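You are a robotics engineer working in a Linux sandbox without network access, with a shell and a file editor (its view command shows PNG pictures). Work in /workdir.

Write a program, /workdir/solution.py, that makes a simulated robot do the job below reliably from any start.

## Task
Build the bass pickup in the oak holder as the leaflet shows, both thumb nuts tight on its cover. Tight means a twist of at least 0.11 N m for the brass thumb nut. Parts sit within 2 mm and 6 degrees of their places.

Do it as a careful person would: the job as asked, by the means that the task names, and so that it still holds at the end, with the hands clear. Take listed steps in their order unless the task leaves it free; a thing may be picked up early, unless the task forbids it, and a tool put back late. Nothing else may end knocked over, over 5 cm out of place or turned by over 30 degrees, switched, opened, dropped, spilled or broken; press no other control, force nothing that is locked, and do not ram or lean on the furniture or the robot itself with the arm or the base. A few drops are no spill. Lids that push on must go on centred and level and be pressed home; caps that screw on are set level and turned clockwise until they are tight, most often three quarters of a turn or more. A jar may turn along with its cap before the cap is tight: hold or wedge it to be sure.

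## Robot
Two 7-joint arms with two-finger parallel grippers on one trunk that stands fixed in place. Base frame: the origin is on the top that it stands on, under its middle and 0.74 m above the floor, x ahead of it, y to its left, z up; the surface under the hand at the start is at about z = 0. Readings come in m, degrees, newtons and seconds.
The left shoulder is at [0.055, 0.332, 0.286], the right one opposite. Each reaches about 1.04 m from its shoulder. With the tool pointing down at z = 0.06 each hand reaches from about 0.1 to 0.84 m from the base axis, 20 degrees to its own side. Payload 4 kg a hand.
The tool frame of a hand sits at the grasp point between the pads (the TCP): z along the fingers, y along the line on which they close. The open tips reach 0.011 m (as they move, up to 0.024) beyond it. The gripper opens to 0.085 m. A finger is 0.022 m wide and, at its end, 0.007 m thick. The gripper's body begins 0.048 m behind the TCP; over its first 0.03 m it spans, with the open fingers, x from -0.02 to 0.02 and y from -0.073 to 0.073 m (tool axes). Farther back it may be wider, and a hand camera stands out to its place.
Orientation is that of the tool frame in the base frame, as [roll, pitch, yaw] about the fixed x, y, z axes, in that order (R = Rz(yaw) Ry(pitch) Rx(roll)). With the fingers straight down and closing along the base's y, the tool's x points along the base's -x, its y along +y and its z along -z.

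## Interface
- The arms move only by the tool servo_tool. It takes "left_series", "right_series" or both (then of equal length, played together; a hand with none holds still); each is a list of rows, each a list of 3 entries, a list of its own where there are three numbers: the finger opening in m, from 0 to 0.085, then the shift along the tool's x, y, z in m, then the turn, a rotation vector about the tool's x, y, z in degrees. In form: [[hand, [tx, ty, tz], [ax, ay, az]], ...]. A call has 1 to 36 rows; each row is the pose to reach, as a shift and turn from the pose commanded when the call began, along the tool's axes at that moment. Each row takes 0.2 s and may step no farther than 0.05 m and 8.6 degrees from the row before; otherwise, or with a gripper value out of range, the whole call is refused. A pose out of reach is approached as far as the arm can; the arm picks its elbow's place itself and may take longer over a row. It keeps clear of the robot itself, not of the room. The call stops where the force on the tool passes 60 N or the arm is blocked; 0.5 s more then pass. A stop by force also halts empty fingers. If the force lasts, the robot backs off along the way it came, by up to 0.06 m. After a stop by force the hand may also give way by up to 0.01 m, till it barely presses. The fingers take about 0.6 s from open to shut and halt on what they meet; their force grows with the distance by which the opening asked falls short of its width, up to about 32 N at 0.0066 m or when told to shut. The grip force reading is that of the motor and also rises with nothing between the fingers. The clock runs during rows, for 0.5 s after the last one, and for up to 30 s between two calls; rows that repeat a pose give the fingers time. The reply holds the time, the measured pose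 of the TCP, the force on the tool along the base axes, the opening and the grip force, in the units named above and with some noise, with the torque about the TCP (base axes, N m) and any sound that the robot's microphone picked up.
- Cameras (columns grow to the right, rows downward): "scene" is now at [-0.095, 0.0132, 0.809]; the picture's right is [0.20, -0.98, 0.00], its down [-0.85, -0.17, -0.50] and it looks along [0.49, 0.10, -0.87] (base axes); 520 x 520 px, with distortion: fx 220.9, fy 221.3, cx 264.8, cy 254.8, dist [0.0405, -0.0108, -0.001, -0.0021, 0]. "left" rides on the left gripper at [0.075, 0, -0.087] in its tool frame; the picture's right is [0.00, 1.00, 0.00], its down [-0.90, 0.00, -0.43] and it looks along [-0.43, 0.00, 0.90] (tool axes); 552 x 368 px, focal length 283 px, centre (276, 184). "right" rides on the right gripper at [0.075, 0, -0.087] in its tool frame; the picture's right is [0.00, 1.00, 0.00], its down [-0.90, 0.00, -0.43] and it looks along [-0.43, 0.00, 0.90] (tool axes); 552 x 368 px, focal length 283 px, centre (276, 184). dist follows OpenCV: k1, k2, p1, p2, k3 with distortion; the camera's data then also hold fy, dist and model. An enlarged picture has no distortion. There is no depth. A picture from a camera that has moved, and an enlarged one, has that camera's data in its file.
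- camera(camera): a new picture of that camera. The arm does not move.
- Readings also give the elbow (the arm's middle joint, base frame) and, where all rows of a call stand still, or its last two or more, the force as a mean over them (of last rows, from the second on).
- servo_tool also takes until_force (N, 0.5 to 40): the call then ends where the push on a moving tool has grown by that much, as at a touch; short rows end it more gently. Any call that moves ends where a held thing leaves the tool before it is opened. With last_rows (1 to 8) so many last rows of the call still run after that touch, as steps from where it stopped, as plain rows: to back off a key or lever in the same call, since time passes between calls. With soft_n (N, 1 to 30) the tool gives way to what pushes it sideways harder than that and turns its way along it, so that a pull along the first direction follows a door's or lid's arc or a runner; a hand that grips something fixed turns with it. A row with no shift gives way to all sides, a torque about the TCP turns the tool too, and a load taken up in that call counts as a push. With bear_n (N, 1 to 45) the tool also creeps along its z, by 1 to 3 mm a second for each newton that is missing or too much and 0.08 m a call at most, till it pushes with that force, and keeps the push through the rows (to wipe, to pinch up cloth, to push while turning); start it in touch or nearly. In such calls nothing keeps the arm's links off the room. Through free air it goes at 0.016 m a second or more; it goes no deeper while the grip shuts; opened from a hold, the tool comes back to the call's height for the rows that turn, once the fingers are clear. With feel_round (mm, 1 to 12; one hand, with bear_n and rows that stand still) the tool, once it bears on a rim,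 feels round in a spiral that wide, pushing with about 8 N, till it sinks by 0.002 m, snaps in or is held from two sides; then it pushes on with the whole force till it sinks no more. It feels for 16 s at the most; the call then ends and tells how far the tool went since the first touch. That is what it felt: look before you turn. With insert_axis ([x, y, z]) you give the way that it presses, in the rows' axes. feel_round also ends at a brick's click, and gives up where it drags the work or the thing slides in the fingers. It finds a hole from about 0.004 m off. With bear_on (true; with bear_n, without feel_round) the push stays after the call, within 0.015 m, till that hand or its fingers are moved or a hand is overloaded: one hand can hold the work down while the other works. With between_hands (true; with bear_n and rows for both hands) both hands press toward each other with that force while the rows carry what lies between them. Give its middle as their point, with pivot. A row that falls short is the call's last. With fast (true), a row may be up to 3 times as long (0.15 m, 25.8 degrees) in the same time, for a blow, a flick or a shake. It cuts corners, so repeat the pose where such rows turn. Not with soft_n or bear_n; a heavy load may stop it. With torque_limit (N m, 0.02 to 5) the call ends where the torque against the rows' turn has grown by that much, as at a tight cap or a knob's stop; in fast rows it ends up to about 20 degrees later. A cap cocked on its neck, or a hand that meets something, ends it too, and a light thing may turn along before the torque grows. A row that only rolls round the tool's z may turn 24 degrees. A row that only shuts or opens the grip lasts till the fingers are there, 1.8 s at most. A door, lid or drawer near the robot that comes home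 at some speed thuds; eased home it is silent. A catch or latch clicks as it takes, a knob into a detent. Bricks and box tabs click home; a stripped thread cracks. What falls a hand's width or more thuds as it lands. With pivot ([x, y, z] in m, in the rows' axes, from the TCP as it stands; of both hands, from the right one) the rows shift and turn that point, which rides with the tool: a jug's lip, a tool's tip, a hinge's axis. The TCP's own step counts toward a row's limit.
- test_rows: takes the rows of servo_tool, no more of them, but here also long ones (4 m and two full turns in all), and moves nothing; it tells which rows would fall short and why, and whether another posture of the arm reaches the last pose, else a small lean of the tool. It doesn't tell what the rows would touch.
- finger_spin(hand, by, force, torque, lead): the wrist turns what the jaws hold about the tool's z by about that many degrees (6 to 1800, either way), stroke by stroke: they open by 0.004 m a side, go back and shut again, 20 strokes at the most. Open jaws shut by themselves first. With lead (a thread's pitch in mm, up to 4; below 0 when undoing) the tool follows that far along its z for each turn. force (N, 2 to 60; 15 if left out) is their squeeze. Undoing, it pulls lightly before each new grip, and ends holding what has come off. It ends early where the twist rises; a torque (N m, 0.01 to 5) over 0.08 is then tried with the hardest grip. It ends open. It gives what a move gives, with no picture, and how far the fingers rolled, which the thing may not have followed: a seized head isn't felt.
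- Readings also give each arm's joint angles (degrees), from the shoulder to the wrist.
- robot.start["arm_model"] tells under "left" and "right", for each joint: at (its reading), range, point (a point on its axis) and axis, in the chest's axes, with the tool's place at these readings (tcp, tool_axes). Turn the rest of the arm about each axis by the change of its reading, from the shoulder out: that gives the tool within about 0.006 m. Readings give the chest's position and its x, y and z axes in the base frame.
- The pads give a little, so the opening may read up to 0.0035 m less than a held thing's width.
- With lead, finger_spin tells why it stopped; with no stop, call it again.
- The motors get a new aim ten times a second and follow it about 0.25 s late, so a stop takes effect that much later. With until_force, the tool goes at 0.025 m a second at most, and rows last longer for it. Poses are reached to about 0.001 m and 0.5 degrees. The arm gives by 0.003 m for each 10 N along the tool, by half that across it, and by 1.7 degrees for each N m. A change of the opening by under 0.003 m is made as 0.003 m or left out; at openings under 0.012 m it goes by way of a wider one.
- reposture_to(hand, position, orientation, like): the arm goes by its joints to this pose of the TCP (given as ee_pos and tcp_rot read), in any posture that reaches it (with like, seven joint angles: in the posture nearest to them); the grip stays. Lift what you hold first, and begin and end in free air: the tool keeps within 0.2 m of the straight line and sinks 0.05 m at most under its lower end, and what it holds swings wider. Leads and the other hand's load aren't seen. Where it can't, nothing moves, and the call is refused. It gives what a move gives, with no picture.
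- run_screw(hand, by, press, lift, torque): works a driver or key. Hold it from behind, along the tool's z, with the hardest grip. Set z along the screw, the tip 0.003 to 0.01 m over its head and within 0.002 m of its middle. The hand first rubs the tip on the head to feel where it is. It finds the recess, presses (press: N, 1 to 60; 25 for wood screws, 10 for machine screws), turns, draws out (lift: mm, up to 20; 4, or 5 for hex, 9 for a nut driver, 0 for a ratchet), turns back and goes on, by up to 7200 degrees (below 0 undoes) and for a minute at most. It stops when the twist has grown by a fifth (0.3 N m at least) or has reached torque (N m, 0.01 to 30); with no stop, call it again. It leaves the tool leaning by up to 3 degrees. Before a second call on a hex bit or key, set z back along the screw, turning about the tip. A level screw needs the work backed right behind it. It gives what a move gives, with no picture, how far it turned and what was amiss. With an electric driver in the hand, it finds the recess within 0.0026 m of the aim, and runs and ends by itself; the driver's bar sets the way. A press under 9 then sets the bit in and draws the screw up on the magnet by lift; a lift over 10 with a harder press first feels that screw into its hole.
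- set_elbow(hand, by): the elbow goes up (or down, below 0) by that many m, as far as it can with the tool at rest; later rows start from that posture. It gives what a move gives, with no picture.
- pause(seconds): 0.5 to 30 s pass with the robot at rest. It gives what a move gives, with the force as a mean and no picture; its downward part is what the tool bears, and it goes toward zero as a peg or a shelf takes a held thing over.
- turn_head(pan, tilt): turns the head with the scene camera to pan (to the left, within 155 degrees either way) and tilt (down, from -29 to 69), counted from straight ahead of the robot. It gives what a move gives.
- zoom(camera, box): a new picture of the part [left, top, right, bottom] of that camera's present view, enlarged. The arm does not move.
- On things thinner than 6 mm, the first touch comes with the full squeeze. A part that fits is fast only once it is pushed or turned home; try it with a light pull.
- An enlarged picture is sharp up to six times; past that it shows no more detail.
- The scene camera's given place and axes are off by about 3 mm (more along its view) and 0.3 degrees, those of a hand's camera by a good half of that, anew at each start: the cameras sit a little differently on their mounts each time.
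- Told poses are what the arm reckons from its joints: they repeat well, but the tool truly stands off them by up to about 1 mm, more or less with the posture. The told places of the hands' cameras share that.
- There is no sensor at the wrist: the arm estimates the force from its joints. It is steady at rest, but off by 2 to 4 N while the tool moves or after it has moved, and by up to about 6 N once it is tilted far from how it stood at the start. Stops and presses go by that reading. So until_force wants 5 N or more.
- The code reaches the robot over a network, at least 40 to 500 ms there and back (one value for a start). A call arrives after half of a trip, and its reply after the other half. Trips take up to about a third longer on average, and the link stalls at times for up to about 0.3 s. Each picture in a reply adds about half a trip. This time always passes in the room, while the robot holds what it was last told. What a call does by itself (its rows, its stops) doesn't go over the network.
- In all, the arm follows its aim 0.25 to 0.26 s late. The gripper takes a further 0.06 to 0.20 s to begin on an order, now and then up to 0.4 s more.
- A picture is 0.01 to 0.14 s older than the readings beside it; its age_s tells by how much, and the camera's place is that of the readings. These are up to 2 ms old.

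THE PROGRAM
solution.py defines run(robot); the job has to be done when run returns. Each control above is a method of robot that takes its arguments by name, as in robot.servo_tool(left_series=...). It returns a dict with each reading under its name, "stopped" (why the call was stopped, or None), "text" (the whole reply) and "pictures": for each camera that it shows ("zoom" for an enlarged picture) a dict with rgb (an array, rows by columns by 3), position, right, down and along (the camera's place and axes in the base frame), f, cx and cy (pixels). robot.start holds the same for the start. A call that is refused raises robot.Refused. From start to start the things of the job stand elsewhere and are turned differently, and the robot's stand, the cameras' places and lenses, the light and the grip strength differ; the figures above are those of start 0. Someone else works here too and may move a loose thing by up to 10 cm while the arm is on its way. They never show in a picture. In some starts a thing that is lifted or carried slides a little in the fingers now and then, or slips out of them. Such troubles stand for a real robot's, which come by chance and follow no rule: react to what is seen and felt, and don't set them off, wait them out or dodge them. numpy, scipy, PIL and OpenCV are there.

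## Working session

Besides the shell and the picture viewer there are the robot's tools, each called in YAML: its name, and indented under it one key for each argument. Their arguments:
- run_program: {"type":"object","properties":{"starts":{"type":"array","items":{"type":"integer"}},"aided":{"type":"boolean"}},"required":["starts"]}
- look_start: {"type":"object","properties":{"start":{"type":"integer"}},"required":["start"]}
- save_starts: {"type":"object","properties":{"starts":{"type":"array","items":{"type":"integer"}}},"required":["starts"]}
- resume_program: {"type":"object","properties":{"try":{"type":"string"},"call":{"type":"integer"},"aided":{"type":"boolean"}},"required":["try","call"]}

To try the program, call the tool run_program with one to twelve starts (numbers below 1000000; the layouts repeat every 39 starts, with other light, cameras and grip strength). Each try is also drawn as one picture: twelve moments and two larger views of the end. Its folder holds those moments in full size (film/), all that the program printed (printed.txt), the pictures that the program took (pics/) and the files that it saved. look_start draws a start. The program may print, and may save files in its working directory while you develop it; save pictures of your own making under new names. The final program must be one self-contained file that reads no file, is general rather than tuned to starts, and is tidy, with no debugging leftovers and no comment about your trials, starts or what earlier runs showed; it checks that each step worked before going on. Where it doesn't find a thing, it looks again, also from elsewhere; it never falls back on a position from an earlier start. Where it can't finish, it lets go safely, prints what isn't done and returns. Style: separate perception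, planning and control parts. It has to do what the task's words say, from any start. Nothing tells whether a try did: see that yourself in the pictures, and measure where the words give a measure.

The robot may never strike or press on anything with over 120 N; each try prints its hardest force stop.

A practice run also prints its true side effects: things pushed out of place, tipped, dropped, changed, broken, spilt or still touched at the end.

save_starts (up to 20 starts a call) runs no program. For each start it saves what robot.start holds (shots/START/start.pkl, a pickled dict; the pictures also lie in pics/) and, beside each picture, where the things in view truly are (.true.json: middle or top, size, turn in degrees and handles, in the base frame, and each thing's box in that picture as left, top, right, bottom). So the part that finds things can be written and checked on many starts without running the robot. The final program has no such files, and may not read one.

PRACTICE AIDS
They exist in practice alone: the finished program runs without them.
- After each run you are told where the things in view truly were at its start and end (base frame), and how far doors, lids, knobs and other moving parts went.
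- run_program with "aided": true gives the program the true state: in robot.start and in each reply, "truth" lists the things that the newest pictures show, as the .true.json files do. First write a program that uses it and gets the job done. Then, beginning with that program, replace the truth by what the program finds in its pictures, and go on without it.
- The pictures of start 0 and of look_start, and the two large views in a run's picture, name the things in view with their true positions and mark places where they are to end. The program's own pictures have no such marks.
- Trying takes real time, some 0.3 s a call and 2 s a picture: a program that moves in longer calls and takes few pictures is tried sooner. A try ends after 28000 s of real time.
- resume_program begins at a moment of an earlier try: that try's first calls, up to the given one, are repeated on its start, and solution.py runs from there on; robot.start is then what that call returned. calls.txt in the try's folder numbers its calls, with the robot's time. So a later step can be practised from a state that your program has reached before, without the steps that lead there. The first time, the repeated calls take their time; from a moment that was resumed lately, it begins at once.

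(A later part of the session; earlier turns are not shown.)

View /workdir/pics/s0.png

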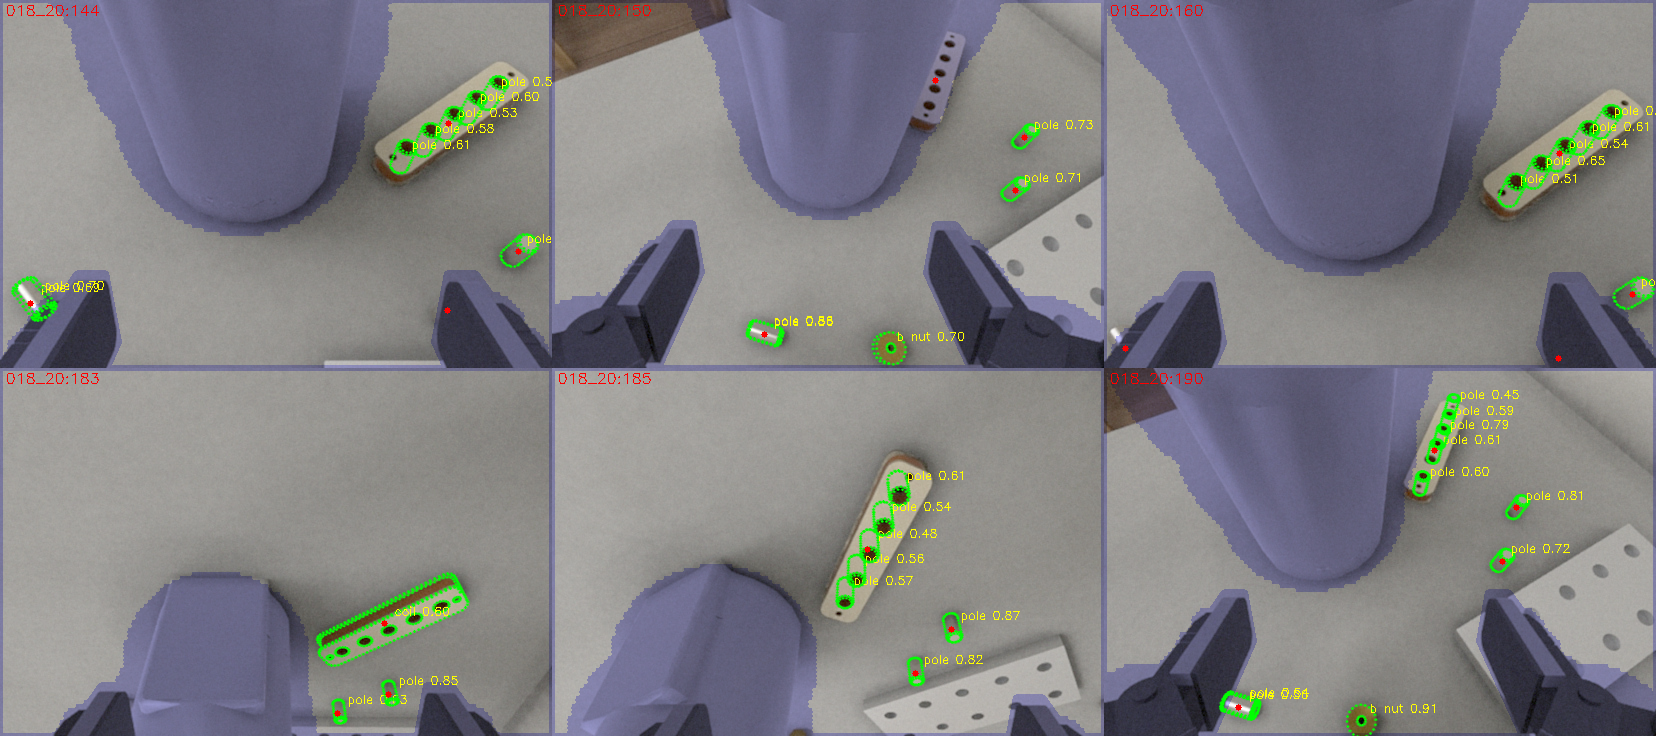

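```bash
cd /workdir; ls; wc src/*.py; cat src/10_geometry.py src/20_drawings.py
```

```text
__pycache__
dev
pics
runs
shots
solution.py
src
start0
   187    841   6364 src/10_geometry.py
   199   1393   9672 src/20_drawings.py
   229   1727  13550 src/30_perception.py
   365   2481  19453 src/31_finding.py
   271   1821  14159 src/40_kinematics.py
   374   2915  22635 src/41_planner.py
   123    657   6084 src/50_control.py
   383   1802  17313 src/60_job.py
  2131  13637 109230 total
"""Builds the bass pickup in its oak holder, in the order of the leaflet.

Lengths are millimetres and angles degrees; metres appear only where the robot is spoken to.
Poses are 4 x 4 matrices. The file has these parts:

    geometry and drawings   shapes of the parts, the hand and the bench
    perception              finding things in pictures and measuring their poses
    planning                kinematics, clearance, routes and grasps
    control                 calls to the robot
    the job                 the steps of the leaflet, each with its checks
"""
import contextlib
import itertools
import random
from collections import Counter
from dataclasses import dataclass, replace
from functools import cached_property

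import cv2
import numpy as np
from scipy import ndimage
from scipy.spatial.transform import Rotation

# ======================================================================================
# Geometry
# ======================================================================================


def shift(x=0.0, y=0.0, z=0.0):
    pose = np.eye(4)
    pose[:3, 3] = x, y, z
    return pose


def turn(x=0.0, y=0.0, z=0.0):
    """The pose that is turned by a rotation vector."""
    pose = np.eye(4)
    pose[:3, :3] = cv2.Rodrigues(np.radians([x, y, z]))[0]
    return pose


def twisted(twist):
    """The pose for three shifts and three turns."""
    return shift(*twist[:3]) @ turn(*twist[3:])


def inverse(pose):
    return np.linalg.inv(pose)


def apply(pose, points):
    return np.asarray(points, float) @ pose[:3, :3].T + pose[:3, 3]


def rotation_vector(pose):
    return Rotation.from_matrix(pose[..., :3, :3]).as_rotvec(degrees=True)


def heading(pose):
    """The direction of the pose's x axis, seen from above."""
    return np.degrees(np.arctan2(pose[1, 0], pose[0, 0]))


def levelled(pose):
    """The pose on the bench that has the same place and heading."""
    return shift(*pose[:2, 3]) @ turn(z=heading(pose))


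def apart(a, b):
    """The level distance between two poses."""
    return np.hypot(*(a[:2, 3] - b[:2, 3]))


def raised(pose, height):
    return shift(z=height) @ pose


def angle_between(a, b):
    return norm(rotation_vector(inverse(a) @ b))


def norm(vectors):
    return np.linalg.norm(vectors, axis=-1)


def unit(vectors):
    return vectors / np.maximum(norm(vectors), 1e-9)[..., None]


def wrap(angle, period=360.0):
    return (angle + period / 2) % period - period / 2


def middles(count):
    """The middles of so many equal parts of the span from 0 to 1."""
    return (np.arange(count) + 0.5) / max(count, 1)


def grid(xs=(0,), ys=(0,), zs=(0,)):
    return np.stack(np.meshgrid(xs, ys, zs, indexing='ij'), -1).reshape(-1, 3).astype(float)


def about(reach, step):
    """Values from -reach to reach, with zero among them."""
    return step * np.arange(-(reach // step), reach // step + 1)


@dataclass
class Solid:
    """A block whose upright edges are rounded; rounded all the way it is a cylinder."""
    pose: np.ndarray
    half: np.ndarray
    radius: float = 0.0

    def moved(self, pose):
        return Solid(pose @ self.pose, self.half, self.radius)

    def corners(self):
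        return apply(self.pose, self.half * list(itertools.product((-1, 1), repeat=3)))

    def bends(self):
        """The centres of the four rounded corners, as complex numbers."""
        x, y = self.half[:2] - self.radius
        return np.array([x + 1j * y, -x + 1j * y, -x - 1j * y, x - 1j * y])

    def placed(self, spots, heights, ways):
        """Edge samples (n, 2, 3), each a point and a direction, for every spot at every height."""
        edges = np.zeros((len(heights), len(spots), 2, 3))
        edges[:, :, 0, 0], edges[:, :, 0, 1], edges[:, :, 0, 2] = spots.real, spots.imag, np.c_[heights]
        edges[:, :, 1] = ways
        edges = edges.reshape(-1, 2, 3) @ self.pose[:3, :3].T
        edges[:, 0] += self.pose[:3, 3]
        return edges

    def rims(self):
        """Samples of the outlines of the top and of the underside."""
        spots, ways, bends = [], [], self.bends()
        for k, (a, b) in enumerate(zip(bends, np.roll(bends, -1))):
            arc = 1j ** (k + middles(round(np.sqrt(3 * self.radius))))
            side = middles(round(abs(b - a) / 3))
            spots += [a + self.radius * arc, a + (b - a) * side + self.radius * 1j ** (k + 1)]
            ways += [1j * arc, np.full(len(side), 1j ** (k + 2))]
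        ways = np.concatenate(ways)
        return self.placed(np.concatenate(spots), self.half[2] * np.array([-1, 1]), np.c_[ways.real, ways.imag, 0 * ways.real])

    def uprights(self, eye):
        """Samples of the upright edges, or of the outlines of the rounded corners as seen from the eye."""
        spots = self.bends()
        if self.radius:
            toward = complex(*((eye - self.pose[:3, 3]) @ self.pose[:3, :2])) - spots
            outward = np.outer((-1j, 1j), toward / abs(toward))
            spots = (spots + self.radius * outward)[np.angle(outward) // (np.pi / 2) % 4 == np.arange(4)]
        return self.placed(spots, self.half[2] * (2 * middles(int(self.half[2] / 1.2)) - 1), (0, 0, 1))


def block(xs, ys, zs, radius=0.0):
    spans = np.array([xs, ys, zs], float)
    return Solid(shift(*spans.mean(1)), np.ptp(spans, axis=1) / 2, radius)


def slab(length, width, zs, radius=0.0):
    return block((-length / 2, length / 2), (-width / 2, width / 2), zs, radius)


def cylinder(x, y, zs, radius):
    return block((x - radius, x + radius), (y - radius, y + radius), zs, radius)


def distances(points, solids):
    """Signed distances from points (..., 3) to each of the solids, as (..., solids)."""
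    poses = np.array([s.pose for s in solids], 'f4')
    radius = np.array([s.radius for s in solids], 'f4')
    half = np.array([s.half for s in solids], 'f4')
    points = np.asarray(points, 'f4')
    x, y, z = (abs(points @ poses[:, :3, i].T - (poses[:, :3, i] * poses[:, :3, 3]).sum(1)) - half[:, i]
               for i in range(3))

    def corner(a, b):
        return np.sqrt(np.maximum(a, 0) ** 2 + np.maximum(b, 0) ** 2) + np.minimum(np.maximum(a, b), 0)

    return corner(corner(x + radius, y + radius) - radius, z)


def between_poses(a, b, share):
    pose = a @ turn(*rotation_vector(inverse(a) @ b) * share)
    pose[:3, 3] = a[:3, 3] + share * (b[:3, 3] - a[:3, 3])
    return pose
# ======================================================================================
# Drawings: the hand, the parts and the bench
# ======================================================================================

WIDE_OPEN = 85.0
CAMERA_MOUNT = shift(75, 0, -87) @ turn(y=-25.5) @ turn(z=90)


def finger_reach(gap):
    """How far the fingertips stand beyond the tool point."""
    return float(np.interp(gap, [0, 15, 25, 40, 55, 70, 85], [24.1, 24.3, 23.8, 22.6, 19.9, 16.1, 10.8]))


def finger_pads(gap, thickness=7.0):
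    tip = finger_reach(gap) - 0.3
    return [block((-10.9, 10.9), (side * gap / 2, side * (gap / 2 + thickness)), (tip - 37.2, tip)) for side in (-1, 1)]


def hand_balls(gap):
    """Balls (x, y, z, radius) that wrap the hand, in the tool frame."""
    tip, pad = finger_reach(gap), gap / 2
    finger = [(x, pad + y, tip, 0) for x in (-11, 11) for y in (0, 7)]
    finger += [(x, pad + 3.5, tip - 3.5, 3.5) for x in (-7, 0, 7)]
    finger += [(x, pad + 7, tip - back, 7) for x in (-5, 5) for back in (12, 22, 32)]
    finger += [(0, y, z, r) for y, z, r in np.linspace((pad + 14, tip - 44, 15), (max(50, pad + 14), -64, 20), 3)]
    body = [(0, y, -69, 21) for y in (-25, 0, 25)] + [(0, 0, z, 40) for z in (-105, -140, -180)]
    body += [(80, 0, -98, 27), (48, 0, -105, 20), (-35, 0, -99, 24)] + [(57, y, -151, 21) for y in (-29, 0, 29)]
    return np.vstack([finger, np.multiply(finger, [1, -1, 1, 1]), body])


class Shape:
    """A rigid body made of solids and holes; x runs along it and z up from its underside.
    Its crispness tells how well its edges stand out in a picture."""

    def __init__(self, name, solids, holes=(), crispness=1.0):
        self.name, self.solids, self.holes, self.crispness = name, list(solids), list(holes), crispness
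        corners = np.vstack([solid.corners() for solid in self.solids])
        self.length, self.width, self.height = np.ptp(corners, axis=0)
        self.round = abs(self.length - self.width) < 0.1
        rims = np.vstack([solid.rims() for solid in self.solids])
        self.rims = np.vstack([rims[self.creased(rims)]] + [hole.rims() for hole in self.holes])

    def creased(self, edges):
        """Which edges are neither buried nor flush with a face."""
        first = unit(np.cross(edges[:, 1], [0.02, 0.01, 1]))
        angles = np.radians(np.arange(22.5, 360, 45))[:, None, None]
        ring = edges[:, 0] + 0.4 * (np.cos(angles) * first + np.sin(angles) * np.cross(edges[:, 1], first))
        return (distances(ring, self.solids).min(-1) < 0).sum(0) % 4 > 0

    def edges(self, eye):
        """Points and directions (n, 2, 3) of the rims, and of the outlines as seen from the eye."""
        return np.vstack([self.rims] + [solid.uprights(eye) for solid in self.solids])


@dataclass(eq=False)
class Thing:
    shape: Shape
    pose: np.ndarray
    support: float = 1.0  # the share of its edges that was found in the picture

    @property
    def solids(self):
        return [solid.moved(self.pose) for solid in self.shape.solids]

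    @property
    def middle(self):
        return apply(self.pose, [0, 0, self.shape.height / 2])

    @property
    def bottom(self):
        return self.corners()[:, 2].min()

    @property
    def lean(self):
        """The angle between its z axis and the vertical."""
        return np.degrees(np.arccos(min(1, abs(self.pose[2, 2]))))

    @property
    def askew(self):
        """Whether it rests neither on its underside nor on its side."""
        return 3 < self.lean < 87

    @property
    def on_edge(self):
        """Whether it is a long thing that has rolled onto its side."""
        return abs(self.pose[2, 1]) > abs(self.pose[2, 2]) and not self.shape.round

    @property
    def breadth(self):
        """Its size from side to side, as it lies or as it is held."""
        return self.shape.height if self.on_edge else self.shape.width

    def moved(self, pose):
        return Thing(self.shape, pose @ self.pose, self.support)

    def corners(self, margin=0.0):
        """The corners of the box round it, grown by a margin."""
        half = np.array([self.shape.length, self.shape.width, self.shape.height]) / 2
        return Solid(self.pose @ shift(z=half[2]), half + margin).corners()

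    def outline(self):
        """Points along its rims."""
        return apply(self.pose, self.shape.rims[:, 0])

    def tipped(self, x=0.0, y=0.0, z=0.0):
        """Its pose after a turn about its middle."""
        return shift(*self.middle) @ turn(x, y, z) @ shift(*-self.middle) @ self.pose


def solids_of(things):
    return [solid for thing in things for solid in thing.solids]


def joined(things, frame):
    """One thing, with the given frame, made of several."""
    moves = [(thing.shape, inverse(frame) @ thing.pose) for thing in things]
    solids = [solid.moved(move) for shape, move in moves for solid in shape.solids]
    holes = [hole.moved(move) for shape, move in moves for hole in shape.holes]
    return Thing(Shape('assembly', solids, holes, 0.7), frame)


SIDES = (-1, 1)
ROW, PIN, STUD = 12.0, 46.0, 64.0  # places of the coils' rows, their pins and the studs, from the middle
POLE_PLACES = (-36.0, -18.0, 0.0, 18.0, 36.0)

SCREWS = [cylinder(end * 100.5, 0, (3, 5.5), 5) for end in SIDES]
HOLDER = Shape('holder', [slab(178.4, 75, (0, 16)), slab(221, 23, (0, 3))] + SCREWS
               + [block((end * 74.7, end * 89.2), (-37.5, 37.5), (16, 20.8)) for end in SIDES]
               + [block((end * 52.6, end * 74.2), (side * 27, side * 37.5), (16, 20.8))
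                  for end in SIDES for side in SIDES], crispness=0.6)
PLATE = Shape('base plate', [slab(147.6, 52, (0, 5)), slab(81, 7, (5, 7.2))]
              + [block((-40.5, 40.5), (side * 20.6, side * 22.7), (5, 7.2)) for side in SIDES]
              + [cylinder(end * PIN, side * ROW, (5, 23.5), 1.75) for end in SIDES for side in SIDES]
              + [cylinder(end * STUD, 0, (5, 37.5), 1.9) for end in SIDES])
MAGNET = Shape('magnet', [slab(86.8, 15, (0, 6.5))], crispness=0.8)
COIL = Shape('coil', [slab(102, 23, (0, 1.5), 6.5), slab(99, 20, (1.5, 12.5), 6), slab(102, 23, (12.5, 14), 6.5)],
             [cylinder(x, 0, (0, 14), 4.85) for x in POLE_PLACES]
             + [cylinder(end * PIN, 0, (0, 14), 2.1) for end in SIDES])
POLE = Shape('pole', [cylinder(0, 0, (1, 18), 4.7), cylinder(0, 0, (0, 19), 3.9)], crispness=0.6)
COVER = Shape('cover', [slab(107.7, 52.3, (0, 24), 3.2), slab(144.5, 17.8, (0, 24), 8.5)],
              [cylinder(x, side * ROW, (22, 24), 5.35) for x in POLE_PLACES for side in SIDES]
              + [cylinder(end * STUD, 0, (0, 24), 2.25) for end in SIDES])
NUT = Shape('thumb nut', [cylinder(0, 0, (0, 12), 7.75)], [cylinder(0, 0, (0, 12), 2.25)])
KIT = {PLATE: 1, COVER: 1, COIL: 2, MAGNET: 2, NUT: 2, POLE: 10}

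POLE_BLOCK = Shape('pole block', [slab(152, 68, (0, 11))],
                   [cylinder(30 * k, side * 17, (0, 11), 5) for k in range(-2, 3) for side in SIDES])
LEAFLET_LEAN = shift(z=5.6) @ turn(x=-59)
LEAFLET = Shape('leaflet', [block((-210, 210), (-300, 0), (-1, 0)).moved(LEAFLET_LEAN)])
LEAFLET_STAND = block((-213, 213), (-304, 8), (-150, 3)).moved(LEAFLET_LEAN)

# The work place round the holder, x away from the robot and y to its left.
FAR = 3000.0
POLE_BLOCK_PLACE = shift(-75, 215) @ turn(z=90)
LEAFLET_PLACE = shift(186, 0) @ turn(z=90)
WORK_AREA = block((-385, 350), (-385, 362), (-FAR, FAR))
WALLS = [block((-FAR, FAR), (362, FAR), (-FAR, FAR)), block((380, FAR), (-FAR, FAR), (-FAR, FAR))]
NEXT_PLACE = [block((-125, 400), (-FAR, -386), (0, 32)), block((-118, -12), (-FAR, -403), (0, 120)),
              block((-200, 400), (-FAR, -530), (0, 215)), block((160, 400), (-FAR, -420), (0, 295))]

# What stands round the robot, in its base frame.
POST_FOOT = [cylinder(0, 0, (0, 85), 52), block((0, 75), (-28, 28), (85, 108))]
HEAD_POST = POST_FOOT + [block((-220, 22), (-28, 28), (0, 700)), block((-220, 0), (-70, 70), (700, 900))]
ARM_FEET = [cylinder(55, side * 332, (0, 300), 52) for side in SIDES]
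ROOM = [block((-FAR, FAR), (-FAR, FAR), (1200, FAR)), block((-FAR, -650), (-FAR, FAR), (-FAR, FAR))]


def layer(top):
    return slab(2 * FAR, 2 * FAR, (-FAR, top))


@dataclass(eq=False)
class Seat:
    """A place in the pickup, given in the frame of the part that forms it."""
    name: str
    shape: Shape
    host: 'Seat'
    place: np.ndarray
    entry: float  # the height above its place at which the part first needs to be in line
    drop: float  # the height from which it may be let go
    slack: float  # how far short of home it may seem to be when it comes to a stop
    pose: np.ndarray = None  # where the part was seen to sit, in the holder's frame


def leaflet_steps():
    """The seats in the order of the leaflet, after the holder's own. The holder's y points to the robot."""
    holder = Seat('holder', HOLDER, None, np.eye(4), 0, 0, 0, np.eye(4))
    plate = Seat('base plate', PLATE, holder, shift(z=16), 4.8, 0.5, 2.6)
    rows = {'far': -ROW, 'near': ROW}
    magnets = [Seat(f'{row} magnet', MAGNET, plate, shift(0, y, 5), 20, 1.0, 1.8) for row, y in rows.items()]
    coils = {row: Seat(f'{row} coil', COIL, plate, shift(0, y, 11.5), 12.5, 8.0, 3.0) for row, y in rows.items()}
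    poles = [Seat(f'{row} pole {k + 1}', POLE, coil, shift(x), 14, 9.0, 1.5)
             for row, coil in coils.items() for k, x in enumerate(POLE_PLACES)]
    cover = Seat('cover', COVER, plate, shift(z=5), 33, 2.0, 2.5)
    nuts = [Seat(f'{end} thumb nut', NUT, plate, shift(x, 0, 29), 9, 4.5, 6.0)
            for end, x in (('right', -STUD), ('left', STUD))]
    return [holder, plate, *magnets, *coils.values(), *poles, cover, *nuts]
```

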